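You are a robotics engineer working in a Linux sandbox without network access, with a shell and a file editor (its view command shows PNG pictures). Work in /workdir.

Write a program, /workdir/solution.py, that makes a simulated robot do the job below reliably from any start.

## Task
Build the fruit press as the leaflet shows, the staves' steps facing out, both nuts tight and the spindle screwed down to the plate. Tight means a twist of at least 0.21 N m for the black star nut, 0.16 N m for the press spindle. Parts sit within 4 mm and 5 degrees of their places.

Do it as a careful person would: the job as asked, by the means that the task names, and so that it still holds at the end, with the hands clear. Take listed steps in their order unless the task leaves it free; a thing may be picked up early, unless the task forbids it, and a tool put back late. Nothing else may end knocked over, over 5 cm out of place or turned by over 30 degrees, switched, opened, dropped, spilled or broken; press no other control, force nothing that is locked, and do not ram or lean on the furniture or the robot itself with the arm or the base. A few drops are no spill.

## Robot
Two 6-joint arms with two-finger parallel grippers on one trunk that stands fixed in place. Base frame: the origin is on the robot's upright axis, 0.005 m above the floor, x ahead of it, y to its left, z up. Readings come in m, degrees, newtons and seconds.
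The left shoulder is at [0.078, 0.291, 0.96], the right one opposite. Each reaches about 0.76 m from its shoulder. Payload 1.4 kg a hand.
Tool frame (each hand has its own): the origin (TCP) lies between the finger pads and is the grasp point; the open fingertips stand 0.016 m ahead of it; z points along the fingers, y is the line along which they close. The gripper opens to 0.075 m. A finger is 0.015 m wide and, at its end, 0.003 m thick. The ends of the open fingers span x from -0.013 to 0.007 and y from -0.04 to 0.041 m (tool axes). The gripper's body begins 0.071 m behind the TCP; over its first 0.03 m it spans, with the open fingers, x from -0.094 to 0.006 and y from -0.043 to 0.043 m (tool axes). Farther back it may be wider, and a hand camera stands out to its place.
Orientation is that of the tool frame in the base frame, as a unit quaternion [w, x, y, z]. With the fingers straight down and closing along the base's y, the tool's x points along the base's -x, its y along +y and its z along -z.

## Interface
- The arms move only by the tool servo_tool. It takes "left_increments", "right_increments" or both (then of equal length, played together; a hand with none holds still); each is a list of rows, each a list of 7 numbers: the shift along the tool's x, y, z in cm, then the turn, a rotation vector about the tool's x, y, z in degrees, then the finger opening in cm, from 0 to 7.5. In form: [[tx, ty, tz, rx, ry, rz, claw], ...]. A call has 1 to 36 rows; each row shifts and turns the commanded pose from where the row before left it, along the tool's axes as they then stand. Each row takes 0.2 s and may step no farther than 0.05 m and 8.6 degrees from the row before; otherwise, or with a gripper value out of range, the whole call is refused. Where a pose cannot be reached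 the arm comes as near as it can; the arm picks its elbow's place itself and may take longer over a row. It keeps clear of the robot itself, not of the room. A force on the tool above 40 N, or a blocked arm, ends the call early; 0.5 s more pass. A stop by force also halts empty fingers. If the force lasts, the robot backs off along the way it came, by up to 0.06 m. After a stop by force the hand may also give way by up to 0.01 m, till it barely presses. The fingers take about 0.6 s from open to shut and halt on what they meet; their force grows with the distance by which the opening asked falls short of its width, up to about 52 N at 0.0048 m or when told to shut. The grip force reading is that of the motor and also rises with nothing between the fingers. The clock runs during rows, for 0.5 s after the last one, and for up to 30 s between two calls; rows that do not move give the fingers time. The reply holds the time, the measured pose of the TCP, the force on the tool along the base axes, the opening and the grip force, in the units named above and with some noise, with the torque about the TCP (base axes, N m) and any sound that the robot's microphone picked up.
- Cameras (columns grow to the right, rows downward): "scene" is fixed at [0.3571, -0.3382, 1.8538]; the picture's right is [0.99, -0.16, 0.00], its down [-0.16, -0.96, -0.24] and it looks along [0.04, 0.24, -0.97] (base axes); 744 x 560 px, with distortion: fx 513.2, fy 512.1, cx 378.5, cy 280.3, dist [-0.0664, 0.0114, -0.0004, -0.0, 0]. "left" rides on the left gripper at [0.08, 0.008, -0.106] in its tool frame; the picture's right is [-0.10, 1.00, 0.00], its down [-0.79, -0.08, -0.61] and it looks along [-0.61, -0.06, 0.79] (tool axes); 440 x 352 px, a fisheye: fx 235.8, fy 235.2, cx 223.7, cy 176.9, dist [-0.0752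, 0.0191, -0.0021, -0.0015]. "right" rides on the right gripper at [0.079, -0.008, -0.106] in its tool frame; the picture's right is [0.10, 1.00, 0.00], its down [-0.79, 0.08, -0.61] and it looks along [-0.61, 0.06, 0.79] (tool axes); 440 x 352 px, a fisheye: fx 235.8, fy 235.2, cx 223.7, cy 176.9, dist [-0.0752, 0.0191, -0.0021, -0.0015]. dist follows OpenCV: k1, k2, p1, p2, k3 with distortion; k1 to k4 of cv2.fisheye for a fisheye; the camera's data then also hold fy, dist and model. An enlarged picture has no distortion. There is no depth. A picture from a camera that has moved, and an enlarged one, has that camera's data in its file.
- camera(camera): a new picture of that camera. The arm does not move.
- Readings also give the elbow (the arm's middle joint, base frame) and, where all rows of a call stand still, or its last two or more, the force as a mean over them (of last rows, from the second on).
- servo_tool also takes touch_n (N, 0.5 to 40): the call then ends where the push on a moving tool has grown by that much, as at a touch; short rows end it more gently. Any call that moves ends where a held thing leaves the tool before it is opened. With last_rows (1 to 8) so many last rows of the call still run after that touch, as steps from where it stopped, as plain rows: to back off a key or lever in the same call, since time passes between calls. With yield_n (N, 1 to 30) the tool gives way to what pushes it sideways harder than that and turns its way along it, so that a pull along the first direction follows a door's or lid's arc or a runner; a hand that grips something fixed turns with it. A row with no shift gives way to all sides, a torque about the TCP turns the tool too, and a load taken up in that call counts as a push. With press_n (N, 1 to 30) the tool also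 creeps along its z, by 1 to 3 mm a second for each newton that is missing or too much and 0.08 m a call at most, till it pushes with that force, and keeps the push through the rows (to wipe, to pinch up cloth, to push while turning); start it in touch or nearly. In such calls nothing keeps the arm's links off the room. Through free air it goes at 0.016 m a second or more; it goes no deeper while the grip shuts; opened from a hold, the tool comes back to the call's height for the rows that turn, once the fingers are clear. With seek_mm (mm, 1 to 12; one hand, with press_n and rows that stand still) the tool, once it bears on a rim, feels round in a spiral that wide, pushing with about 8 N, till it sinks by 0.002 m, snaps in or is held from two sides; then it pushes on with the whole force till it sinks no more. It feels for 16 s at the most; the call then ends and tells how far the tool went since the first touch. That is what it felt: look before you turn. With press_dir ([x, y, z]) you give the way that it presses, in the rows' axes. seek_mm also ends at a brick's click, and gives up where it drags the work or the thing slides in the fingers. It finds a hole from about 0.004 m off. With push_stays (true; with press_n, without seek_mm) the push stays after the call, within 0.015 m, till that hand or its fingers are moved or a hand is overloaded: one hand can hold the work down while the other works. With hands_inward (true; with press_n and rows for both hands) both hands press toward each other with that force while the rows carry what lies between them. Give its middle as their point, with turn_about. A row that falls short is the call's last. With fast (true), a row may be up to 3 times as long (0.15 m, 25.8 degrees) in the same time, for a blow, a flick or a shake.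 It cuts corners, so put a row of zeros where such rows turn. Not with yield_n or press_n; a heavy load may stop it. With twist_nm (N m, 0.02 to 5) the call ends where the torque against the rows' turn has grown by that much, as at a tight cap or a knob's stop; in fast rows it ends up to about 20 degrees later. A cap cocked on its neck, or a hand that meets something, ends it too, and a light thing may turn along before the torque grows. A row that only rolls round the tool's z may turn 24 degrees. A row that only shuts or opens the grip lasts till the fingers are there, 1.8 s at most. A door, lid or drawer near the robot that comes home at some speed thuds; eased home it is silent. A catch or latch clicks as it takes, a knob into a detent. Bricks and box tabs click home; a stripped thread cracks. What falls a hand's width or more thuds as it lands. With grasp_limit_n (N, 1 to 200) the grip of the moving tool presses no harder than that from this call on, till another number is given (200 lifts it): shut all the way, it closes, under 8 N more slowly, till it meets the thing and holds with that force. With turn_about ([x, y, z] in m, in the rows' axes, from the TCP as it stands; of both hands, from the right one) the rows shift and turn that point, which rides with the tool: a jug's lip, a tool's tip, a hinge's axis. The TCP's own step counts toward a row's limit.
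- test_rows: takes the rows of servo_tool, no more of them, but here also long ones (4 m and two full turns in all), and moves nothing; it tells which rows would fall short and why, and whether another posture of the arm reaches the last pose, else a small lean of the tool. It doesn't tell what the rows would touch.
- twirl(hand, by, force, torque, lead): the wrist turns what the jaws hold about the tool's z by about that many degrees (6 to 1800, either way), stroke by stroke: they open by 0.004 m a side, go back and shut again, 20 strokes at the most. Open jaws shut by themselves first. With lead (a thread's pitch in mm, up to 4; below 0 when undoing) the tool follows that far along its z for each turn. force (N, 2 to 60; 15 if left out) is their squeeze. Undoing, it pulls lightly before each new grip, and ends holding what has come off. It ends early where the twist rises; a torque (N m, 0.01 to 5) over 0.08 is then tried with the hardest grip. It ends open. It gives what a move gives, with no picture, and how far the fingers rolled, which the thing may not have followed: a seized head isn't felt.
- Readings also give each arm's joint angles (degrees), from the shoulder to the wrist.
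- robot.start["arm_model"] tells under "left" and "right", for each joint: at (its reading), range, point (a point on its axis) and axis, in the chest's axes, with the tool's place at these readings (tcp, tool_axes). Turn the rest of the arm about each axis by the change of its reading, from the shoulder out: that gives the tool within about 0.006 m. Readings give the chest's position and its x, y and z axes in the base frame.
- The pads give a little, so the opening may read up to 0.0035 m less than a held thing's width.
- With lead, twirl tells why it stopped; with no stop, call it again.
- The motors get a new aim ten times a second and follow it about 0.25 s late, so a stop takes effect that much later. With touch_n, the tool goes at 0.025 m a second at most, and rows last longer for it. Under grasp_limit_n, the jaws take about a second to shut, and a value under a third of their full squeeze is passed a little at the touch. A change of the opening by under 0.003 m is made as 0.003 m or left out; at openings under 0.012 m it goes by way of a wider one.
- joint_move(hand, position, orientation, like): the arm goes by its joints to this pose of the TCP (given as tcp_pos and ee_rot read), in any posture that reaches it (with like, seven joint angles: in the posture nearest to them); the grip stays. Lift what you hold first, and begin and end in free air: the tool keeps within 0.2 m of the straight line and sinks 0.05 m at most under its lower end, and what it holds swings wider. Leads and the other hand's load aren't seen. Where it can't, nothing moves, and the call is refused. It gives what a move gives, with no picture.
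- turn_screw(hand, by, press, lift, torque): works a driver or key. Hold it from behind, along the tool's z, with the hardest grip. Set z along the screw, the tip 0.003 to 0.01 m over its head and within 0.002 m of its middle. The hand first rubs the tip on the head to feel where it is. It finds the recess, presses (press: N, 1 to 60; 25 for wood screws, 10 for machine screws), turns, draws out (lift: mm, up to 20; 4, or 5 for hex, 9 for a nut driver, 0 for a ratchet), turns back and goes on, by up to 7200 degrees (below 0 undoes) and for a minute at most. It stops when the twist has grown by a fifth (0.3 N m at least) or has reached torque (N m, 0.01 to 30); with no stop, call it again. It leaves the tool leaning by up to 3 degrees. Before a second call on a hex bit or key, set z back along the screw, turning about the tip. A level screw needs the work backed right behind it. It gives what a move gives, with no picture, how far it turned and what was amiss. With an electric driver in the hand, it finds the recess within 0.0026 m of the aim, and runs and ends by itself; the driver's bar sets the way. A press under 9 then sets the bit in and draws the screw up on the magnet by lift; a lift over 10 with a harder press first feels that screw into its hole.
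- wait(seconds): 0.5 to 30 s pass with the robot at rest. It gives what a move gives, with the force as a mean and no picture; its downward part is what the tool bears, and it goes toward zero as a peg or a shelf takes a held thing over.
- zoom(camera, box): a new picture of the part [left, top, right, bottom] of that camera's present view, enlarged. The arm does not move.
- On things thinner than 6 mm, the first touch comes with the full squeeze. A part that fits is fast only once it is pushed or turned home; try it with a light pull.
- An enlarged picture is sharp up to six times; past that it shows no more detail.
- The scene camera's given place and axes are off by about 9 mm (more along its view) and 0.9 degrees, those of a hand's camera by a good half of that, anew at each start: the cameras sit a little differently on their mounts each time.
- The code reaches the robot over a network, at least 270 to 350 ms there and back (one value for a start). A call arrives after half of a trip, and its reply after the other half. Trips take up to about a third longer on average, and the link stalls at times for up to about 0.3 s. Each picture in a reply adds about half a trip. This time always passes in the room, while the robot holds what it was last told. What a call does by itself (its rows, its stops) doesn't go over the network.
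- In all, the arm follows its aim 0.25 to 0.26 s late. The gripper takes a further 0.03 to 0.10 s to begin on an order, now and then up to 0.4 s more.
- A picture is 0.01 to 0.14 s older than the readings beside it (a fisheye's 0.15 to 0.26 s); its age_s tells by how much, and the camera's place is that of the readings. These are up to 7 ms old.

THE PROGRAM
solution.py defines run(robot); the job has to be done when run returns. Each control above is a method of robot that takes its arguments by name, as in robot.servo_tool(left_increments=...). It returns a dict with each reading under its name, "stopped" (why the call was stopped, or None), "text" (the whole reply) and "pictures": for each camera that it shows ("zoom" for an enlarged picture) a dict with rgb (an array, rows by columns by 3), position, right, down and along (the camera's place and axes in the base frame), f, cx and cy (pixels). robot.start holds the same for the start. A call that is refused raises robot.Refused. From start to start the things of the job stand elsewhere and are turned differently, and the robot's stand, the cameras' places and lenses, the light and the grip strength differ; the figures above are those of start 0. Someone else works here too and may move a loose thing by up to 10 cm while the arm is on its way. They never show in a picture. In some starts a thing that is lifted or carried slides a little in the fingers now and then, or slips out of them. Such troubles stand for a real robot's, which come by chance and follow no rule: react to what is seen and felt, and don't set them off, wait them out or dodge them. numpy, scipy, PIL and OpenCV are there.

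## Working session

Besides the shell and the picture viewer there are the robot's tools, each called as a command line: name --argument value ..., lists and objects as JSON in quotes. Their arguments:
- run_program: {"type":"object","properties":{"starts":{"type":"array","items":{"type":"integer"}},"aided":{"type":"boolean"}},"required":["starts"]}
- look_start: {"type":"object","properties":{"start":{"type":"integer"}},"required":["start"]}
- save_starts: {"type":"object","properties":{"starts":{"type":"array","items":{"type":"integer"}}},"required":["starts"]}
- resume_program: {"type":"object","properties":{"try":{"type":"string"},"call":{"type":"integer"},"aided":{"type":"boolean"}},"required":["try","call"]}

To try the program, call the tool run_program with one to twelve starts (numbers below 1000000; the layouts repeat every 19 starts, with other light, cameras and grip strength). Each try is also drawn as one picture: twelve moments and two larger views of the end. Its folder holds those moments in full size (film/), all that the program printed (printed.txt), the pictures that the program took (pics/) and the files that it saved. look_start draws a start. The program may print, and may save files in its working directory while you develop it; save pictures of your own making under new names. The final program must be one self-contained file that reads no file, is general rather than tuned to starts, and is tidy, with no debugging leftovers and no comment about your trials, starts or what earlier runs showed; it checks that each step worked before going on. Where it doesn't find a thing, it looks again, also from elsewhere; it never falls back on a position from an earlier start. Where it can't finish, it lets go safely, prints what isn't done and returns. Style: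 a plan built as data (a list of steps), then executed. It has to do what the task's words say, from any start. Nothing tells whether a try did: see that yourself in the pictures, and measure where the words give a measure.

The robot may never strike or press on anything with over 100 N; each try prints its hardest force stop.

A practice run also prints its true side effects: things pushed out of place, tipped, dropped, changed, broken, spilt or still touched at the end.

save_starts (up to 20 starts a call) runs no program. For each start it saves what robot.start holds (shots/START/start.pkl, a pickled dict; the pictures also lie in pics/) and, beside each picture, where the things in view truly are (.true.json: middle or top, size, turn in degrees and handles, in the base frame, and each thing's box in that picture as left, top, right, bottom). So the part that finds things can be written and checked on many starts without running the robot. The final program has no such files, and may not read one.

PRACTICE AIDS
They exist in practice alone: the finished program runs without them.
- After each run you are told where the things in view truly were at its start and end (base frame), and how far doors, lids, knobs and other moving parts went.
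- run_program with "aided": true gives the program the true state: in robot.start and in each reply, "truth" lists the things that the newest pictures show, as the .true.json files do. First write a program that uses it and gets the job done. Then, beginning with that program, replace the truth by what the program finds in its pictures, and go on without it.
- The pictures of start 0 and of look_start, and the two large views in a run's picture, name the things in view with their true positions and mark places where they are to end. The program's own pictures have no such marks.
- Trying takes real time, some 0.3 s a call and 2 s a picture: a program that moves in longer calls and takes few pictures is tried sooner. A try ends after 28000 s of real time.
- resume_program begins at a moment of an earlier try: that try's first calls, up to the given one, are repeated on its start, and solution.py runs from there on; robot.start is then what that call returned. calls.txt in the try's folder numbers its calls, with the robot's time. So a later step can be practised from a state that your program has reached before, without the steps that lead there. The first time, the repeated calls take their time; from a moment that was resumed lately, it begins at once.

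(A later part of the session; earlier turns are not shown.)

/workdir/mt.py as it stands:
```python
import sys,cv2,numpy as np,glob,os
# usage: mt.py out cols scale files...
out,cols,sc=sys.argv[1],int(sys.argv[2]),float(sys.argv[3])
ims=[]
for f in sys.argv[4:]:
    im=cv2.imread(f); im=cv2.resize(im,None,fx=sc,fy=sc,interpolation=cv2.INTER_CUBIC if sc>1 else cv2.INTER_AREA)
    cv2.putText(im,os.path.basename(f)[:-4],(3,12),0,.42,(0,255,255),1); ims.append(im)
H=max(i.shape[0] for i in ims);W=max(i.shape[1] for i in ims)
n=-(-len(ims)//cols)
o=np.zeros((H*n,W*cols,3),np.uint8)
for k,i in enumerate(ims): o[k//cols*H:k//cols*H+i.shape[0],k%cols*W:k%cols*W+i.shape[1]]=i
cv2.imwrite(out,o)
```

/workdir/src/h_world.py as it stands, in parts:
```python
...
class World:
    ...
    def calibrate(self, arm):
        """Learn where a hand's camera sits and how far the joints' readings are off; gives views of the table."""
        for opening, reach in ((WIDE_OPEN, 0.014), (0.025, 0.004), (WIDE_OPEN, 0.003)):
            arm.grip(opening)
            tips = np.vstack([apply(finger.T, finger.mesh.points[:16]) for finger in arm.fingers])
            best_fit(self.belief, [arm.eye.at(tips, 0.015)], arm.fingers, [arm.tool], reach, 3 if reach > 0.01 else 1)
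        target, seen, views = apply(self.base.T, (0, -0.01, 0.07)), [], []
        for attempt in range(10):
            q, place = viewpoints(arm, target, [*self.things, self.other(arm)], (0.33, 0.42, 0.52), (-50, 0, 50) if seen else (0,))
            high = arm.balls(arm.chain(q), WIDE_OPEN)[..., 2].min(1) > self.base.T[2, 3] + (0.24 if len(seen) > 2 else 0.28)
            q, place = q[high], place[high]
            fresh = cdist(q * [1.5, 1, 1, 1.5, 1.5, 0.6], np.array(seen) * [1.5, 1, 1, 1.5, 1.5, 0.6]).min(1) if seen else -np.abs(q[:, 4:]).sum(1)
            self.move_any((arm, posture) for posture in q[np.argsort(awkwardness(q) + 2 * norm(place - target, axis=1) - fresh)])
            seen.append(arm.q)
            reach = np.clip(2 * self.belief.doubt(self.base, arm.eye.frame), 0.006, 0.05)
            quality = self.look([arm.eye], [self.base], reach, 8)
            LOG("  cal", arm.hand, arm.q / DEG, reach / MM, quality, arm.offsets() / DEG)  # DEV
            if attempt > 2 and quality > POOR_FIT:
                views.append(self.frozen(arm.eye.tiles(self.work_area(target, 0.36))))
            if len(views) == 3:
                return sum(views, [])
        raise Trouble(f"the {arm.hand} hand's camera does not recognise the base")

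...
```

run_program --starts '[0,3,9,14]' --aided true

```text
start 0: the program ran to its end; ended at 20 s after 10 calls; force stops 0; side effects: none; picture: runs/018_start0/film.png
truly, at the start (base frame, m): fruit press base middle [0.561, -0.039, 0.839], turned -84.0 degrees; white juice cup middle [0.406, -0.288, 0.752], turned 168.0 degrees; oak stave middle [0.403, 0.362, 0.783], turned 146.0 degrees; oak stave middle [0.39, 0.087, 0.783], turned 12.0 degrees; oak stave middle [0.331, 0.073, 0.783], turned -130.0 degrees; oak stave middle [0.322, 0.203, 0.783], turned 155.0 degrees; oak stave middle [0.534, 0.353, 0.783], turned -41.0 degrees; oak stave middle [0.493, 0.198, 0.783], turned 101.0 degrees; oak stave middle [0.403, 0.036, 0.783], turned -81.0 degrees; oak stave middle [0.317, 0.252, 0.783], turned 161.0 degrees; wide black hoop middle [0.594, 0.218, 0.743], turned -90.0 degrees; narrow steel hoop middle [0.665, -0.31, 0.743], turned -81.0 degrees; oak pressing plate middle [0.509, -0.286, 0.783], turned 98.0 degrees; red crossbar middle [0.592, -0.483, 0.746], turned 177.0 degrees; black star nut middle [0.381, -0.16, 0.743], turned -113.0 degrees; black star nut middle [0.374, -0.089, 0.743], turned 11.0 degrees
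truly, at the end (base frame, m): fruit press base middle [0.561, -0.039, 0.839], turned -84.0 degrees; white juice cup middle [0.406, -0.288, 0.752], turned 168.0 degrees; oak stave middle [0.403, 0.362, 0.783], turned 146.0 degrees; oak stave middle [0.39, 0.087, 0.783], turned 12.0 degrees; oak stave middle [0.331, 0.073, 0.783], turned -130.0 degrees; oak stave middle [0.322, 0.203, 0.783], turned 155.0 degrees; oak stave middle [0.534, 0.353, 0.783], turned -41.0 degrees; oak stave middle [0.493, 0.198, 0.783], turned 101.0 degrees; oak stave middle [0.403, 0.036, 0.783], turned -81.0 degrees; oak stave middle [0.317, 0.252, 0.783], turned 161.0 degrees; wide black hoop middle [0.594, 0.218, 0.743], turned -90.0 degrees; narrow steel hoop middle [0.665, -0.31, 0.743], turned -81.0 degrees; oak pressing plate middle [0.509, -0.286, 0.783], turned 98.0 degrees; red crossbar middle [0.592, -0.483, 0.746], turned 177.0 degrees; black star nut middle [0.381, -0.16, 0.743], turned -113.0 degrees; black star nut middle [0.374, -0.089, 0.743], turned 11.0 degrees
CRASH AttributeError("'Arm' object has no attribute 'distance'")

start 3: the program ran to its end; ended at 19 s after 10 calls; force stops 0; side effects: none; picture: runs/018_start3/film.png
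truly, at the start (base frame, m): fruit press base middle [0.586, -0.2, 0.845], turned -98.0 degrees; white juice cup middle [0.343, -0.27, 0.759], turned 26.0 degrees; oak stave middle [0.363, -0.005, 0.789], turned -43.0 degrees; oak stave middle [0.56, 0.225, 0.789], turned 168.0 degrees; oak stave middle [0.361, 0.112, 0.789], turned -120.0 degrees; oak stave middle [0.401, 0.233, 0.789], turned -90.0 degrees; oak stave middle [0.519, 0.127, 0.789], turned 128.0 degrees; oak stave middle [0.345, 0.056, 0.789], turned -161.0 degrees; oak stave middle [0.497, 0.221, 0.789], turned 82.0 degrees; oak stave middle [0.509, 0.025, 0.789], turned 103.0 degrees; wide black hoop middle [0.625, 0.067, 0.75], turned -88.0 degrees; narrow steel hoop middle [0.61, -0.55, 0.75], turned -173.0 degrees; oak pressing plate middle [0.447, -0.413, 0.79], turned -85.0 degrees; red crossbar middle [0.347, -0.506, 0.753], turned -92.0 degrees; black star nut middle [0.396, -0.062, 0.75], turned -52.0 degrees; black star nut middle [0.364, -0.142, 0.75], turned 116.0 degrees
truly, at the end (base frame, m): fruit press base middle [0.586, -0.2, 0.845], turned -98.0 degrees; white juice cup middle [0.343, -0.27, 0.759], turned 26.0 degrees; oak stave middle [0.363, -0.005, 0.789], turned -43.0 degrees; oak stave middle [0.56, 0.225, 0.789], turned 168.0 degrees; oak stave middle [0.361, 0.112, 0.789], turned -120.0 degrees; oak stave middle [0.401, 0.233, 0.789], turned -90.0 degrees; oak stave middle [0.519, 0.127, 0.789], turned 128.0 degrees; oak stave middle [0.345, 0.056, 0.789], turned -161.0 degrees; oak stave middle [0.497, 0.221, 0.789], turned 82.0 degrees; oak stave middle [0.509, 0.025, 0.789], turned 103.0 degrees; wide black hoop middle [0.625, 0.067, 0.75], turned -88.0 degrees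; narrow steel hoop middle [0.61, -0.55, 0.75], turned -173.0 degrees; oak pressing plate middle [0.447, -0.413, 0.79], turned -85.0 degrees; red crossbar middle [0.347, -0.506, 0.753], turned -92.0 degrees; black star nut middle [0.396, -0.062, 0.75], turned -52.0 degrees; black star nut middle [0.364, -0.142, 0.75], turned 116.0 degrees
CRASH AttributeError("'Arm' object has no attribute 'distance'")

start 9: the program ran to its end; ended at 20 s after 10 calls; force stops 0; side effects: none; picture: runs/018_start9/film.png
truly, at the start (base frame, m): fruit press base middle [0.578, -0.07, 0.836], turned -93.0 degrees; white juice cup middle [0.399, -0.114, 0.75], turned 165.0 degrees; oak stave middle [0.45, 0.35, 0.78], turned -65.0 degrees; oak stave middle [0.386, 0.173, 0.78], turned -16.0 degrees; oak stave middle [0.417, 0.065, 0.78], turned 6.0 degrees; oak stave middle [0.503, 0.359, 0.78], turned -85.0 degrees; oak stave middle [0.557, 0.172, 0.78], turned 91.0 degrees; oak stave middle [0.544, 0.116, 0.78], turned 96.0 degrees; oak stave middle [0.406, 0.02, 0.78], turned -7.0 degrees; oak stave middle [0.573, 0.329, 0.78], turned -30.0 degrees; wide black hoop middle [0.661, 0.198, 0.741], turned -97.0 degrees; narrow steel hoop middle [0.688, -0.427, 0.741], turned 137.0 degrees; oak pressing plate middle [0.47, -0.281, 0.781], turned -75.0 degrees; red crossbar middle [0.367, -0.303, 0.744], turned -93.0 degrees; black star nut middle [0.37, 0.114, 0.741], turned -50.0 degrees; black star nut middle [0.37, -0.044, 0.741], turned -102.0 degrees
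truly, at the end (base frame, m): fruit press base middle [0.578, -0.07, 0.836], turned -93.0 degrees; white juice cup middle [0.399, -0.114, 0.75], turned 165.0 degrees; oak stave middle [0.45, 0.35, 0.78], turned -65.0 degrees; oak stave middle [0.386, 0.173, 0.78], turned -16.0 degrees; oak stave middle [0.417, 0.065, 0.78], turned 6.0 degrees; oak stave middle [0.503, 0.359, 0.78], turned -85.0 degrees; oak stave middle [0.557, 0.172, 0.78], turned 91.0 degrees; oak stave middle [0.544, 0.116, 0.78], turned 96.0 degrees; oak stave middle [0.406, 0.02, 0.78], turned -7.0 degrees; oak stave middle [0.573, 0.329, 0.78], turned -30.0 degrees; wide black hoop middle [0.661, 0.198, 0.741], turned -97.0 degrees; narrow steel hoop middle [0.688, -0.427, 0.741], turned 137.0 degrees; oak pressing plate middle [0.47, -0.281, 0.781], turned -75.0 degrees; red crossbar middle [0.367, -0.303, 0.744], turned -93.0 degrees; black star nut middle [0.37, 0.114, 0.741], turned -50.0 degrees; black star nut middle [0.37, -0.044, 0.741], turned -102.0 degrees
CRASH AttributeError("'Arm' object has no attribute 'distance'")

start 14: the program ran to its end; ended at 19 s after 10 calls; force stops 0; side effects: none; picture: runs/018_start14/film.png
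truly, at the start (base frame, m): fruit press base middle [0.618, -0.067, 0.84], turned -89.0 degrees; white juice cup middle [0.451, -0.161, 0.754], turned 172.0 degrees; oak stave middle [0.546, 0.226, 0.784], turned -84.0 degrees; oak stave middle [0.404, 0.364, 0.784], turned -154.0 degrees; oak stave middle [0.431, -0.012, 0.784], turned -171.0 degrees; oak stave middle [0.387, 0.284, 0.784], turned -3.0 degrees; oak stave middle [0.541, 0.394, 0.784], turned 71.0 degrees; oak stave middle [0.49, 0.236, 0.792], turned -89.0 degrees; oak stave middle [0.548, 0.343, 0.784], turned 135.0 degrees; oak stave middle [0.461, 0.03, 0.784], turned -155.0 degrees; wide black hoop middle [0.675, 0.185, 0.745], turned -87.0 degrees; narrow steel hoop middle [0.673, -0.311, 0.745], turned 108.0 degrees; oak pressing plate middle [0.508, -0.28, 0.785], turned -95.0 degrees; red crossbar middle [0.395, -0.451, 0.748], turned 77.0 degrees; black star nut middle [0.385, 0.072, 0.745], turned 152.0 degrees; black star nut middle [0.411, -0.076, 0.745], turned -110.0 degrees
truly, at the end (base frame, m): fruit press base middle [0.618, -0.067, 0.84], turned -89.0 degrees; white juice cup middle [0.451, -0.161, 0.754], turned 172.0 degrees; oak stave middle [0.546, 0.226, 0.784], turned -84.0 degrees; oak stave middle [0.404, 0.364, 0.784], turned -154.0 degrees; oak stave middle [0.431, -0.012, 0.784], turned -171.0 degrees; oak stave middle [0.387, 0.284, 0.784], turned -3.0 degrees; oak stave middle [0.541, 0.394, 0.784], turned 71.0 degrees; oak stave middle [0.49, 0.236, 0.792], turned -89.0 degrees; oak stave middle [0.548, 0.343, 0.784], turned 135.0 degrees; oak stave middle [0.461, 0.03, 0.784], turned -155.0 degrees; wide black hoop middle [0.675, 0.185, 0.745], turned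 -87.0 degrees; narrow steel hoop middle [0.673, -0.311, 0.745], turned 108.0 degrees; oak pressing plate middle [0.508, -0.28, 0.785], turned -95.0 degrees; red crossbar middle [0.395, -0.451, 0.748], turned 77.0 degrees; black star nut middle [0.385, 0.072, 0.745], turned 152.0 degrees; black star nut middle [0.411, -0.076, 0.745], turned -110.0 degrees
CRASH AttributeError("'Arm' object has no attribute 'distance'")
```

```bash
cd /workdir && sed -i 's/\[\*self.things, self.other(arm)\], (0.33/[*self.things, Shadow(self.other(arm), 0.04)], (0.33/' src/h_world.py && grep -n "other(arm)\]\|, other\]" src/*.py; echo ok
```

```text
ok
```

run_program --starts '[0,3,9,14]' --aided true

```text
start 0: the program ran to its end; ended at 720 s after 420 calls; force stops 0; side effects: berry stave3 is still touched; picture: runs/019_start0/film.png
truly, at the start (base frame, m): fruit press base middle [0.561, -0.039, 0.839], turned -84.0 degrees; white juice cup middle [0.406, -0.288, 0.752], turned 168.0 degrees; oak stave middle [0.403, 0.362, 0.783], turned 146.0 degrees; oak stave middle [0.39, 0.087, 0.783], turned 12.0 degrees; oak stave middle [0.331, 0.073, 0.783], turned -130.0 degrees; oak stave middle [0.322, 0.203, 0.783], turned 155.0 degrees; oak stave middle [0.534, 0.353, 0.783], turned -41.0 degrees; oak stave middle [0.493, 0.198, 0.783], turned 101.0 degrees; oak stave middle [0.403, 0.036, 0.783], turned -81.0 degrees; oak stave middle [0.317, 0.252, 0.783], turned 161.0 degrees; wide black hoop middle [0.594, 0.218, 0.743], turned -90.0 degrees; narrow steel hoop middle [0.665, -0.31, 0.743], turned -81.0 degrees; oak pressing plate middle [0.509, -0.286, 0.783], turned 98.0 degrees; red crossbar middle [0.592, -0.483, 0.746], turned 177.0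 degrees; black star nut middle [0.381, -0.16, 0.743], turned -113.0 degrees; black star nut middle [0.374, -0.089, 0.743], turned 11.0 degrees
truly, at the end (base frame, m): fruit press base middle [0.561, -0.039, 0.839], turned -84.0 degrees; white juice cup middle [0.477, -0.047, 0.768], turned 94.0 degrees; oak stave middle [0.555, -0.082, 0.845], turned 141.0 degrees; oak stave middle [0.649, -0.029, 0.845], turned -83.0 degrees; oak stave middle [0.597, -0.094, 0.845], turned -174.0 degrees; oak stave middle [0.323, 0.203, 0.824], turned 155.0 degrees; oak stave middle [0.636, -0.073, 0.845], turned -131.0 degrees; oak stave middle [0.533, -0.042, 0.845], turned 96.0 degrees; oak stave middle [0.627, 0.009, 0.845], turned -37.0 degrees; oak stave middle [0.546, 0.001, 0.845], turned 51.0 degrees; wide black hoop middle [0.594, 0.218, 0.743], turned -90.0 degrees; narrow steel hoop middle [0.665, -0.31, 0.743], turned -81.0 degrees; oak pressing plate middle [0.509, -0.286, 0.783], turned 98.0 degrees; red crossbar middle [0.592, -0.483, 0.746], turned 177.0 degrees; black star nut middle [0.381, -0.16, 0.743], turned -113.0 degrees; black star nut middle [0.374, -0.089, 0.743], turned 11.0 degrees
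CRASH Blocked('the left arm finds no free way')

start 3: the program ran to its end; ended at 273 s after 140 calls; force stops 0; side effects: berry stave2 is still touched; picture: runs/019_start3/film.png
truly, at the start (base frame, m): fruit press base middle [0.586, -0.2, 0.845], turned -98.0 degrees; white juice cup middle [0.343, -0.27, 0.759], turned 26.0 degrees; oak stave middle [0.363, -0.005, 0.789], turned -43.0 degrees; oak stave middle [0.56, 0.225, 0.789], turned 168.0 degrees; oak stave middle [0.361, 0.112, 0.789], turned -120.0 degrees; oak stave middle [0.401, 0.233, 0.789], turned -90.0 degrees; oak stave middle [0.519, 0.127, 0.789], turned 128.0 degrees; oak stave middle [0.345, 0.056, 0.789], turned -161.0 degrees; oak stave middle [0.497, 0.221, 0.789], turned 82.0 degrees; oak stave middle [0.509, 0.025, 0.789], turned 103.0 degrees; wide black hoop middle [0.625, 0.067, 0.75], turned -88.0 degrees; narrow steel hoop middle [0.61, -0.55, 0.75], turned -173.0 degrees; oak pressing plate middle [0.447, -0.413, 0.79], turned -85.0 degrees; red crossbar middle [0.347, -0.506, 0.753], turned -92.0 degrees; black star nut middle [0.396, -0.062, 0.75], turned -52.0 degrees; black star nut middle [0.364, -0.142, 0.75], turned 116.0 degrees
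truly, at the end (base frame, m): fruit press base middle [0.587, -0.2, 0.845], turned -98.0 degrees; white juice cup middle [0.503, -0.189, 0.775], turned 68.0 degrees; oak stave middle [0.363, -0.005, 0.789], turned -43.0 degrees; oak stave middle [0.56, 0.225, 0.789], turned 168.0 degrees; oak stave middle [0.641, -0.258, 0.888], turned -145.0 degrees; oak stave middle [0.401, 0.233, 0.789], turned -90.0 degrees; oak stave middle [0.519, 0.127, 0.789], turned 128.0 degrees; oak stave middle [0.345, 0.056, 0.789], turned -161.0 degrees; oak stave middle [0.497, 0.221, 0.789], turned 82.0 degrees; oak stave middle [0.509, 0.025, 0.789], turned 103.0 degrees; wide black hoop middle [0.625, 0.067, 0.75], turned -88.0 degrees; narrow steel hoop middle [0.61, -0.55, 0.75], turned -173.0 degrees; oak pressing plate middle [0.447, -0.413, 0.79], turned -85.0 degrees; red crossbar middle [0.347, -0.506, 0.753], turned -92.0 degrees; black star nut middle [0.396, -0.062, 0.75], turned -52.0 degrees; black star nut middle [0.364, -0.142, 0.75], turned 116.0 degrees
CRASH Trouble('the stave is not where it should be')

start 9: the program ran to its end; ended at 503 s after 272 calls; force stops 0; side effects: berry stave3 is still touched; picture: runs/019_start9/film.png
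truly, at the start (base frame, m): fruit press base middle [0.578, -0.07, 0.836], turned -93.0 degrees; white juice cup middle [0.399, -0.114, 0.75], turned 165.0 degrees; oak stave middle [0.45, 0.35, 0.78], turned -65.0 degrees; oak stave middle [0.386, 0.173, 0.78], turned -16.0 degrees; oak stave middle [0.417, 0.065, 0.78], turned 6.0 degrees; oak stave middle [0.503, 0.359, 0.78], turned -85.0 degrees; oak stave middle [0.557, 0.172, 0.78], turned 91.0 degrees; oak stave middle [0.544, 0.116, 0.78], turned 96.0 degrees; oak stave middle [0.406, 0.02, 0.78], turned -7.0 degrees; oak stave middle [0.573, 0.329, 0.78], turned -30.0 degrees; wide black hoop middle [0.661, 0.198, 0.741], turned -97.0 degrees; narrow steel hoop middle [0.688, -0.427, 0.741], turned 137.0 degrees; oak pressing plate middle [0.47, -0.281, 0.781], turned -75.0 degrees; red crossbar middle [0.367, -0.303, 0.744], turned -93.0 degrees; black star nut middle [0.37, 0.114, 0.741], turned -50.0 degrees; black star nut middle [0.37, -0.044, 0.741], turned -102.0 degrees
truly, at the end (base frame, m): fruit press base middle [0.578, -0.07, 0.836], turned -93.0 degrees; white juice cup middle [0.493, -0.064, 0.766], turned 101.0 degrees; oak stave middle [0.45, 0.35, 0.78], turned -65.0 degrees; oak stave middle [0.652, -0.032, 0.842], turned -46.0 degrees; oak stave middle [0.667, -0.074, 0.842], turned -92.0 degrees; oak stave middle [0.503, 0.358, 0.821], turned -85.0 degrees; oak stave middle [0.557, 0.172, 0.78], turned 91.0 degrees; oak stave middle [0.544, 0.116, 0.78], turned 96.0 degrees; oak stave middle [0.612, -0.013, 0.842], turned -3.0 degrees; oak stave middle [0.573, 0.329, 0.78], turned -30.0 degrees; wide black hoop middle [0.661, 0.198, 0.741], turned -97.0 degrees; narrow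 steel hoop middle [0.688, -0.427, 0.741], turned 137.0 degrees; oak pressing plate middle [0.47, -0.281, 0.781], turned -75.0 degrees; red crossbar middle [0.367, -0.303, 0.744], turned -93.0 degrees; black star nut middle [0.37, 0.114, 0.741], turned -50.0 degrees; black star nut middle [0.37, -0.044, 0.741], turned -102.0 degrees
CRASH Blocked('the left arm finds no free way')

start 14: the program ran to its end; ended at 1403 s after 774 calls; force stops 0; side effects: berry stave0 is still touched; picture: runs/019_start14/film.png
truly, at the start (base frame, m): fruit press base middle [0.618, -0.067, 0.84], turned -89.0 degrees; white juice cup middle [0.451, -0.161, 0.754], turned 172.0 degrees; oak stave middle [0.546, 0.226, 0.784], turned -84.0 degrees; oak stave middle [0.404, 0.364, 0.784], turned -154.0 degrees; oak stave middle [0.431, -0.012, 0.784], turned -171.0 degrees; oak stave middle [0.387, 0.284, 0.784], turned -3.0 degrees; oak stave middle [0.541, 0.394, 0.784], turned 71.0 degrees; oak stave middle [0.49, 0.236, 0.792], turned -89.0 degrees; oak stave middle [0.548, 0.343, 0.784], turned 135.0 degrees; oak stave middle [0.461, 0.03, 0.784], turned -155.0 degrees; wide black hoop middle [0.675, 0.185, 0.745], turned -87.0 degrees; narrow steel hoop middle [0.673, -0.311, 0.745], turned 108.0 degrees; oak pressing plate middle [0.508, -0.28, 0.785], turned -95.0 degrees; red crossbar middle [0.395, -0.451, 0.748], turned 77.0 degrees; black star nut middle [0.385, 0.072, 0.745], turned 152.0 degrees; black star nut middle [0.411, -0.076, 0.745], turned -110.0 degrees
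truly, at the end (base frame, m): fruit press base middle [0.618, -0.067, 0.84], turned -89.0 degrees; white juice cup middle [0.533, -0.067, 0.77], turned 81.0 degrees; oak stave middle [0.696, -0.024, 0.892], turned -44.0 degrees; oak stave middle [0.404, 0.364, 0.784], turned -154.0 degrees; oak stave middle [0.607, -0.109, 0.846], turned 135.0 degrees; oak stave middle [0.707, -0.065, 0.846], turned -89.0 degrees; oak stave middle [0.589, -0.067, 0.846], turned 93.0 degrees; oak stave middle [0.69, -0.107, 0.846], turned -135.0 degrees; oak stave middle [0.606, -0.026, 0.846], turned 46.0 degrees; oak stave middle [0.649, -0.125, 0.846], turned -179.0 degrees; wide black hoop middle [0.675, 0.185, 0.745], turned -87.0 degrees; narrow steel hoop middle [0.673, -0.311, 0.745], turned 108.0 degrees; oak pressing plate middle [0.508, -0.28, 0.785], turned -95.0 degrees; red crossbar middle [0.395, -0.451, 0.748], turned 77.0 degrees; black star nut middle [0.385, 0.072, 0.745], turned 152.0 degrees; black star nut middle [0.411, -0.076, 0.745], turned -110.0 degrees
CRASH Trouble('the stave does not go into its place')
```

```bash
cd /workdir && cat > lg <<'E'
#!/bin/bash
# compact log: lg dir [extra exclusions]
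grep -v "cand\|nudge${2:+\\|$2}" runs/$1/log.txt | sed 's/np.int64//g; s/np.float64//g; s/  */ /g; s/\[ /[/g' | cut -c1-150
E
chmod +x lg; ./lg 019_start3 settle | grep -v "^ " | tail -n 26; echo; ./lg 019_start14 'settle\|fit\|truth' | grep -v "^ " | grep -n "plan\|CHECK\|pushed" | cut -c1-90 | tail -n 62
```

```text
[113 213] fit 3 (0.47, 287) (0.69, 528)
[113 213] fit 3 (0.47, 289) (0.69, 521)
[113 213] seen [0.11 -1.94 2.61 2.02 0.38 -0.19] 0.463
[113 213] truth cup [0.5 0.3 -1.2] yaw -2.0 tilt 2.1 0 true z 16
[119 220] fit 3 (0.55, 409) (0.72, 623)
[119 220] fit 3 (0.55, 409) (0.71, 621)
[119 220] fit 3 (0.56, 407) (0.72, 620)
[119 220] seen [0.36 -1.93 2.06 0.26 0.67 0. ] 0.449
[119 220] truth cup [0.5 0.9 -1.7] yaw -1.8 tilt 0.7 0 true z 16
[119 220] CHECKPOINT step0 real 238 cpu 33
[119 220] plan stave 0.28 [(6), (15)] right 29 lean 36 4
[125 240] fit 2 (0.8, 188)
[125 240] truth stave [0.8 2.6 0.5] yaw 1.0 tilt 0.0 0 true z 0
[128 245] fit 1 (0.79, 107)
[131 250] gripped stave 8.5 7.2
[134 253] fit 2 (0.75, 180)
[134 253] truth stave [1.2 3.9 0.8] yaw 1.1 tilt 1.0 1 true z 30
[134 253] in hand [0.24 0.2 -0.5 -0.24 0. -0.02]
[137 271] watch inf [((1.3390739971374848), (17))] 0.3 0.141
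[140 271] fit 3 (0.36, 556) (0.61, 629)
[140 271] fit 3 (0.35, 552) (0.61, 627)
[140 271] fit 3 (0.35, 552) (0.61, 634)
[140 271] Traceback (most recent call last):
press.Trouble: the stave is not where it should be

[140 271] CHECKPOINT crash real 290 cpu 35

13:[73 131] CHECKPOINT survey real 109 cpu 5
14:[73 131] plan cup 0.28 [(0), (1)] right 121 lean 18 2
24:[116 228] CHECKPOINT step0 real 251 cpu 28
25:[116 228] plan stave 2.56 [(6), (15)] left 54 lean 72 5
32:[149 304] pushed 0 [-4.04 17.45 16.99 5.1 1.16 -0.06]
34:[153 313] pushed 1 [-0.64 9.36 16.24 2.78 0.64 -0.17]
36:[157 322] pushed 2 [-2.99 9.09 16.93 2.85 0.42 -0.21]
38:[161 332] pushed 3 [0.03 11.07 16.99 3.29 0.7 -0.25]
45:[198 384] pushed 0 [-0.27 3.81 0.82 0.59 0.19 -0.01]
48:[207 393] CHECKPOINT step1 real 473 cpu 34
49:[207 393] plan stave 1.71 [(2), (7)] right 52 lean 60 2
57:[242 474] pushed 0 [1.06 0.93 0.66 0.6 -0.22 -0.15]
60:[251 482] CHECKPOINT step2 real 568 cpu 37
61:[251 482] plan stave 1.45 [(3), (11)] right 31 lean 48 4
69:[280 530] pushed 0 [-1.31 0.11 0.71 -0.06 0.21 -0.07]
72:[289 539] CHECKPOINT step3 real 641 cpu 39
73:[289 539] plan stave 1.66 [(4), (9)] left 33 lean 60 4
82:[332 624] pushed 0 [-19.64 -2.61 16.14 -0.45 4.52 0.14]
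84:[336 633] pushed 1 [-8.98 -0. 9.66 -0.33 2.15 -0.19]
86:[340 638] pushed 0 [-0.85 -0.99 0.29 0.17 0.33 0.01]
89:[349 646] CHECKPOINT step4 real 779 cpu 43
90:[349 646] plan stave 2.46 [(0), (7)] left 73 lean 72 4
98:[374 698] pushed 0 [-1.96 -1.32 -0.02 -0.46 -0.15 -0.04]
101:[383 706] CHECKPOINT step5 real 854 cpu 46
102:[383 706] plan stave 4.13 [(0), (5)] left 71 lean 60 4
109:[412 763] pushed 0 [0.16 -2.36 0.53 -0.52 0.29 -0.23]
112:[421 771] CHECKPOINT step6 real 933 cpu 49
113:[421 771] plan stave 4.67 [(0), (780), (1007)] left 8 lean 24 4
116:[447 817] plan stave 1.67 [(0), (2)] right 52 lean 60 3
127:[515 948] pushed 0 [6.92 13.23 16.98 3.12 -1.62 0.01]
129:[519 958] pushed 1 [2.22 10.04 16.56 2.22 -0.94 0.52]
131:[523 967] pushed 2 [1.52 9.22 16.76 2.29 -0.95 0.43]
133:[527 977] pushed 3 [3.14 10.31 16.94 2.56 -0.89 0.55]
142:[582 1065] pushed 0 [10.58 16.17 29.17 3.27 -1.31 -0.21]
144:[586 1076] pushed 1 [9.17 23.54 14.44 0.49 -0.05 0.38]
146:[590 1082] pushed 0 [7.83 17.16 10.65 2.88 -1.65 0.27]
148:[594 1092] pushed 1 [5.28 13.45 12.86 3.23 -1.94 0.55]
150:[598 1101] pushed 2 [4.81 11.08 16.84 3.02 -1.22 0.47]
152:[602 1111] pushed 3 [5.03 9.94 16.62 2.45 -0.99 0.34]
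161:[656 1193] pushed 0 [5.16 9.08 16.34 2.75 -0.99 0.1 ]
163:[660 1203] pushed 1 [4.67 8.88 16.62 2.31 -1.19 0.06]
165:[664 1213] pushed 2 [3.76 10.6 16.57 2.48 -1.06 0.09]
167:[668 1222] pushed 3 [2.68 11.02 17.19 2.64 -1.1 0.35]
173:[690 1257] pushed 0 [3.58 8.08 17.27 2.06 -1.1 0.21]
175:[694 1267] pushed 1 [3.07 11.77 16.78 3.01 -1.16 0.33]
177:[698 1277] pushed 2 [5.23 10.06 16.35 2.5 -1.11 0.11]
179:[702 1286] pushed 3 [5.2 10.29 16.39 2.46 -0.83 0.08]
188:[755 1368] pushed 0 [1.46 13.2 16.89 2.97 -0.93 0.58]
190:[759 1377] pushed 1 [4.91 8.45 16.09 2.38 -0.88 -0. ]
192:[763 1387] pushed 2 [6.55 11.39 16.81 3.06 -1.33 0.17]
194:[767 1396] pushed 3 [5.34 11.69 16.47 2.86 -1.09 0.35]
200:[774 1401] CHECKPOINT crash real 1803 cpu 71
```

```bash
cd /workdir && sed 's/  */ /g; s/\[ /[/g' runs/019_start14/log.txt | awk '/^\[47[0-9] /,/^\[516 /' | grep -v "fit\|truth" | cut -c1-110 | sed -n '1,40p;84,120p'; ls runs/019_start3/o | tail -3
```

```text
[470 873] nudge [0. 0. 1.93 -0.6 0. 0.43] [-0.07 0.01 0.19 0.19 -0.01 0.36]
[470 873] settle [-4.39 -0.18 -10.48 0.17 0.27 -0.03] 5.437
[471 875] nudge [0. 0.77 0. 0.47 -0.33 0. ] [0.03 0.58 -0.9 0.62 -0.5 0.03]
[471 875] settle [-2.72 -2.93 -8.83 -0.03 -0.13 -0.54] 5.085
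[472 877] nudge [0. 0. 1.28 -0.4 0.51 0. ] [0.02 -0.02 1.08 -0.23 0.01 -0.02]
[472 877] settle [1.05 -1.78 -1.35 0.24 -0.95 -0.59] 3.2
[473 878] nudge [0. 0.07 0. 0. 0.44 -0.22] [0.04 0.16 -2.06 0.5 0.28 -0.18]
[473 878] settle [-6.09 -3.33 -13.76 0.05 0.61 -0.47] 8.158
[474 880] nudge [0. -1.21 4.6 -2.3 0.32 0. ] [0.01 0. 2.49 -1.37 0.22 -0.01]
[474 880] settle [-1.74 -0.76 1.49 0.55 -0.47 -0.28] 3.247
[475 882] nudge [0. -0.3 0. 0.57 0. 0. ] [-0.09 0.01 -2.47 1.71 -0.09 -0. ]
[475 882] settle [-5.74 -0.26 -12.32 0.26 0.27 -0.19] 6.939
[476 884] nudge [0. -1.37 5.08 -3.23 0. 0.85] [0.07 0.02 2.94 -1.96 0.01 0.3 ]
[476 884] settle [-0.11 -1.06 4.59 0.46 -0.89 -0.24] 3.109
[479 884] seen [0.62 2.12 16.54 0.05 0.06 -0.17] 0.376
[479 884] settle [-0.89 -0.72 4.46 0.06 -0.42 0.17] 3.492
[480 888] nudge [0. -0.55 0. 0.59 0. -0.23] [0.06 -0.09 -1.42 1.19 0.04 -0.18]
[480 888] settle [-2.22 -1.52 -3.77 0.05 -0.01 0.08] 3.112
[481 890] nudge [0. 0.16 0. 0.56 0. -0.39] [0.03 0.18 -1.9 1.39 0.03 -0.31]
[481 890] settle [-4.5 -1.63 -11.99 0.13 0.52 -0.06] 5.718
[482 892] nudge [0. 0.84 0. 0.63 0. 0. ] [-0.01 1.1 -1.58 1.13 -0.09 -0.01]
[482 892] settle [-3.88 -1.18 -7.39 0.3 -0.12 -0.1 ] 4.572
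[483 894] nudge [0. -1.41 4.15 -2.39 0. 0. ] [-0. -1.67 2.43 -2.28 -0.01 0.11]
[483 894] settle [-6.97 -2.56 -16.07 -0.27 1.29 -0.05] 8.561
[484 896] nudge [0. 1.04 0. 1.16 0. 0. ] [-0.02 1.26 -1.75 1.97 0. -0.11]
[484 896] settle [-3.41 -0.76 -8.1 0.29 -0.08 -0.09] 4.089
[485 898] nudge [0. 0. 1.28 -0.53 0. 0.2 ] [-0.03 0. 0.01 -0.2 0. 0.22]
[485 898] settle [-4.11 -0.88 -8.64 0.09 -0.04 0.08] 4.807
[486 900] nudge [0. 0. 1.3 -0.4 0. 0.24] [0.07 -0. 1.04 -0.78 0.03 0.3 ]
[486 900] settle [-1.93 -2.4 -2.97 0.02 -0.48 0.11] 3.85
[487 902] nudge [0. 0. 0. 0.7 0.15 -0.61] [-0.03 -0.07 -2.12 1.47 0.28 -0.41]
[487 902] settle [-6.4 -0.77 -15.5 0.16 0.53 0.25] 7.721
[490 902] seen [4.68 7.34 36.86 1.55 -0.81 -0.36] 0.32
[490 902] settle [-7.4 -1.6 -15.9 -0.41 1.25 0.36] 9.232
[491 906] nudge [0. 1.05 0. 1.12 -0.23 0. ] [0.01 1.6 -3.6 2.61 -0.22 -0.01]
[491 906] settle [-6.81 -2.82 -16.4 -0.32 0.65 0.12] 9.019
[492 908] nudge [0. 0. 2.37 -0.49 0. -0.27] [-0.01 0.01 1.7 0.09 0. -0.29]
[492 908] settle [0.18 0.39 -2.73 0.44 -0.95 -0.01] 1.796
[493 910] nudge [0. 0.28 0. -0.25 -0.09 0. ] [0.05 0.26 -2.11 -0.19 -0.09 0.02]
[493 910] settle [-8.11 -3.99 -16.55 -0.29 1.02 -0.17] 10.842
[537 990] nudge [0. 0. 1.34 -0.27 0. -0.3 ] [-0.1 0.26 -2.05 0.63 -0.02 -0.38]
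[537 990] settle [-9.99 -1.28 -20.07 -0.45 1.3 -0.09] 12.135
[538 992] nudge [0. -0.96 4.97 -1.87 -0.51 0. ] [0.03 -1. 3.56 -1.73 -0.49 -0.02]
[538 992] settle [-3.81 -2.76 -10.35 -0.44 0.38 -0.62] 5.846
[539 994] nudge [0. 0.66 0. 0.73 0.38 0. ] [0.01 1.06 -2.42 2.67 0.37 0.02]
[539 994] settle [-0.37 -0.09 -7.67 0.16 -0.86 -0.29] 3.503
[540 996] nudge [0. 0. 1.58 -1.38 0. 0. ] [-0.02 -0.03 0.25 -0.08 -0.06 0.03]
[540 996] settle [0.23 0.37 -6.35 0.16 -1.03 -0.29] 3.476
[541 997] nudge [0. 0. 1.41 -1.41 -0.07 0. ] [0.01 0.01 -0.03 -0.59 -0. -0.03]
[541 997] settle [-2.43 -0.79 -8.26 -0.01 -0.41 -0.33] 3.596
[542 999] nudge [0. 0. 1.39 -0.74 0. 0. ] [0.04 1.17 -3.41 1.05 -0.02 -0.02]
[542 999] settle [-9.32 -3.97 -18.63 -0.48 0.97 -0.43] 11.996
[543 1001] nudge [0. -1.69 5.99 -2.15 0.21 0. ] [0.01 0.19 3.03 -0.25 0.17 0. ]
[543 1001] settle [2.57 0.87 7.7 0.64 -2.12 -0.26] 3.849
[546 1001] seen [-0.28 -0.67 12.77 -0.98 0.89 0.33] 0.413
[546 1001] settle [1.79 0.67 8.26 0.22 -1.73 -0.33] 3.512
[547 1005] nudge [0. -0.74 0. 0. 0. 0. ] [0.01 -0.34 -1.21 0.48 -0.04 -0. ]
[547 1005] settle [-1.69 -0.84 -3.49 -0.15 -0.69 -0.38] 2.184
[548 1007] nudge [0. -1.36 3.39 -1.95 0. -0.15] [0.06 -1.56 3.41 -2.08 0.06 0.02]
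[548 1007] settle [-0.04 -1.44 -2.63 -0.2 -0.49 -0.41] 2.238
[549 1008] nudge [0. 0.19 0. 0. 0.34 0. ] [-0.04 -0.13 -0.6 0.09 0.32 -0.01]
[549 1008] settle [-3.71 0.14 -8.46 -0.23 0.22 -0.05] 4.486
[550 1010] nudge [0. 0.64 0. 0.36 -0.35 0. ] [-0.04 1.04 -3.36 2.02 -0.31 -0. ]
[550 1010] settle [-5.71 -1.34 -15.86 -0.5 0.49 -0.26] 7.188
[551 1012] nudge [0. 0. 2.54 -1. -0.14 0. ] [-0.03 0.58 -1.03 0.08 -0.07 0.01]
[551 1012] settle [-8.09 -2.22 -16.6 -0.67 0.84 -0.3 ] 9.438
[552 1014] nudge [0. -1.19 4.85 -1.9 0. 0.23] [0.04 0. 2.01 -1. 0.06 0.1 ]
[552 1014] settle [-4.07 -1.88 -4.14 -0.35 -0.22 -0.28] 5.352
[553 1016] nudge [0. -0.58 1.45 0. 0. -0.29] [-0.04 0.08 -0.29 0.3 -0.06 -0.2 ]
[553 1016] settle [-4.29 -0.63 -4.45 -0.26 -0.21 -0.34] 5.119
[554 1018] nudge [0. -1.62 3.9 -1.87 0. 0.39] [-0.1 -0.98 3.19 -1.91 -0.01 0.49]
[554 1018] settle [-1.76 1.03 2.23 -0.44 -0.83 0.07] 3.587
[557 1018] seen [0.64 2.83 18.98 0.6 0.75 -0.02] 0.336
[557 1018] settle [-1.36 -1.19 2. -0.81 -0.53 0.02] 3.323
[558 1022] nudge [0. -0.34 0. 0.64 0. -0.44] [0.1 -0.22 -2.78 1.32 -0.01 -0.9 ]
[558 1022] settle [-7.71 -4.64 -18.09 -0.81 1.73 -0.77] 10.53
[559 1024] nudge [0. 0. 2.31 0. 0.52 0. ] [-0.02 0.4 0.08 1.27 0.18 -0.09]
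0140_043.jpg
0140_044.jpg
0140_045.jpg
```

```bash
cd /workdir && python mt.py v/a.png 1 1 runs/019_start3/o/$(ls runs/019_start3/o | tail -1) $(ls runs/019_start3/o/0119* | head -1)
```

```text
(no output)
```

View /workdir/v/a.png

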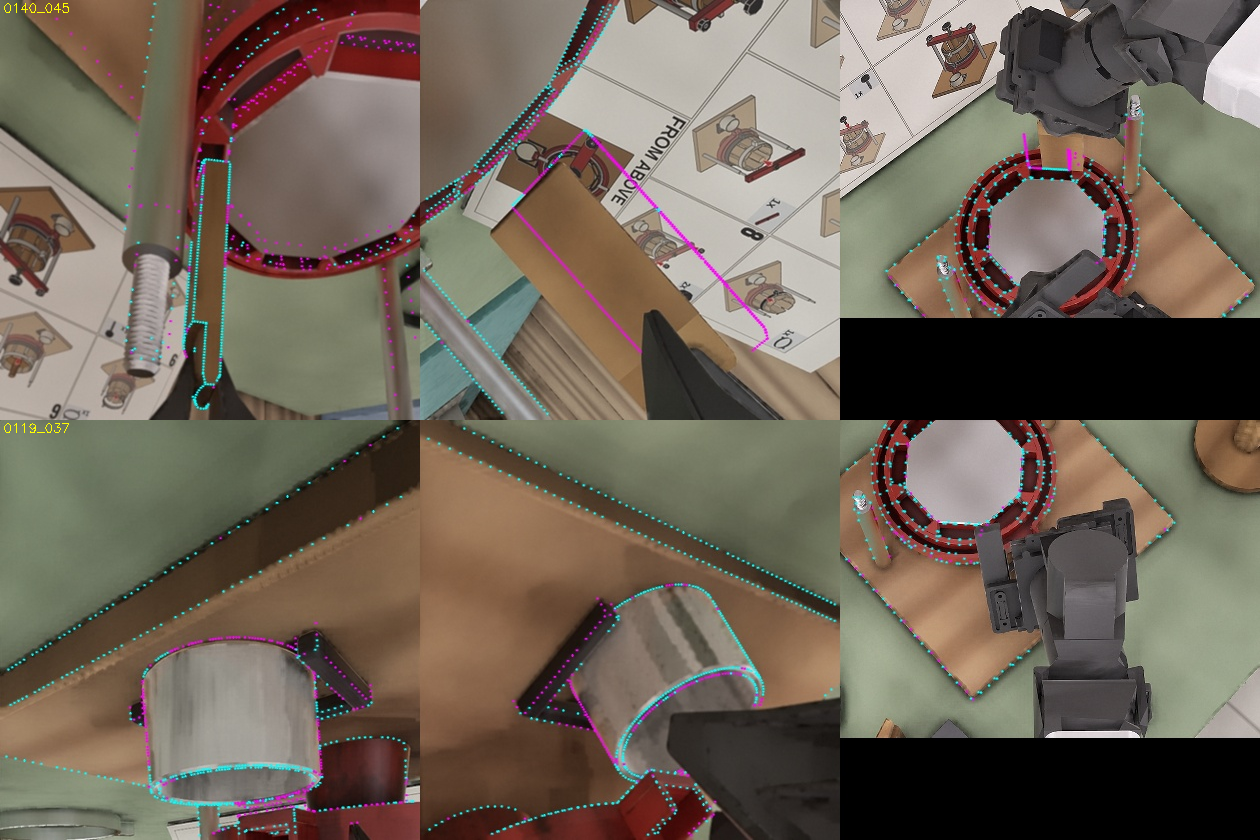

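```bash
cd /workdir && ls && wc -l src/*.py dev/*.py && cat solution.py && cat lg
```

```text
dev
lg
mont.py
mt.py
old
pics
runs
shots
solution.py
src
start0
tab.py
tab2.py
v
   199 src/a_geom.py
   135 src/b_models.py
   414 src/c_vision.py
    79 src/d_kin.py
   253 src/e_arm.py
   220 src/f_plan.py
    95 src/g_find.py
   265 src/h_world.py
   209 src/i_skills.py
    26 src/z_main.py
    20 dev/armcal.py
   266 dev/c_vision_old.py
    48 dev/collect_cal.py
    19 dev/det.py
    27 dev/fitarm.py
    22 dev/fitarm2.py
    34 dev/fitbase.py
    47 dev/fitbase2.py
    27 dev/fitbase3.py
    34 dev/fitfinger.py
    92 dev/harness.py
    19 dev/jobcost.py
    70 dev/k0.py
    38 dev/lib.py
    35 dev/man.py
    16 dev/off.py
    23 dev/plans.py
    15 dev/plot.py
    51 dev/shapes.py
    10 dev/stat.py
    11 dev/t.py
     9 dev/t2.py
     6 dev/t3.py
    27 dev/t4.py
    20 dev/t5.py
    24 dev/t6.py
    23 dev/t7.py
    16 dev/t8.py
  2944 total
import sys;sys.path.append('/workdir/dev')
import harness as H, traceback
def run(robot):
    P,r=H.begin(robot)
    w=P.World(r)
    try:
        w.survey()
        for k,step in enumerate(P.PLAN):
            step.skill(w,step,P.free_of(w,step)); H.checkpoint(w,f'step{k}')
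    except Exception as e:
        H.LOG(traceback.format_exc()); H.checkpoint(w,'crash'); print('CRASH',repr(e))
#!/bin/bash
# compact log: lg dir [extra exclusions]
grep -v "cand\|nudge${2:+\\|$2}" runs/$1/log.txt | sed 's/np.int64//g; s/np.float64//g; s/  */ /g; s/\[ /[/g' | cut -c1-150
```

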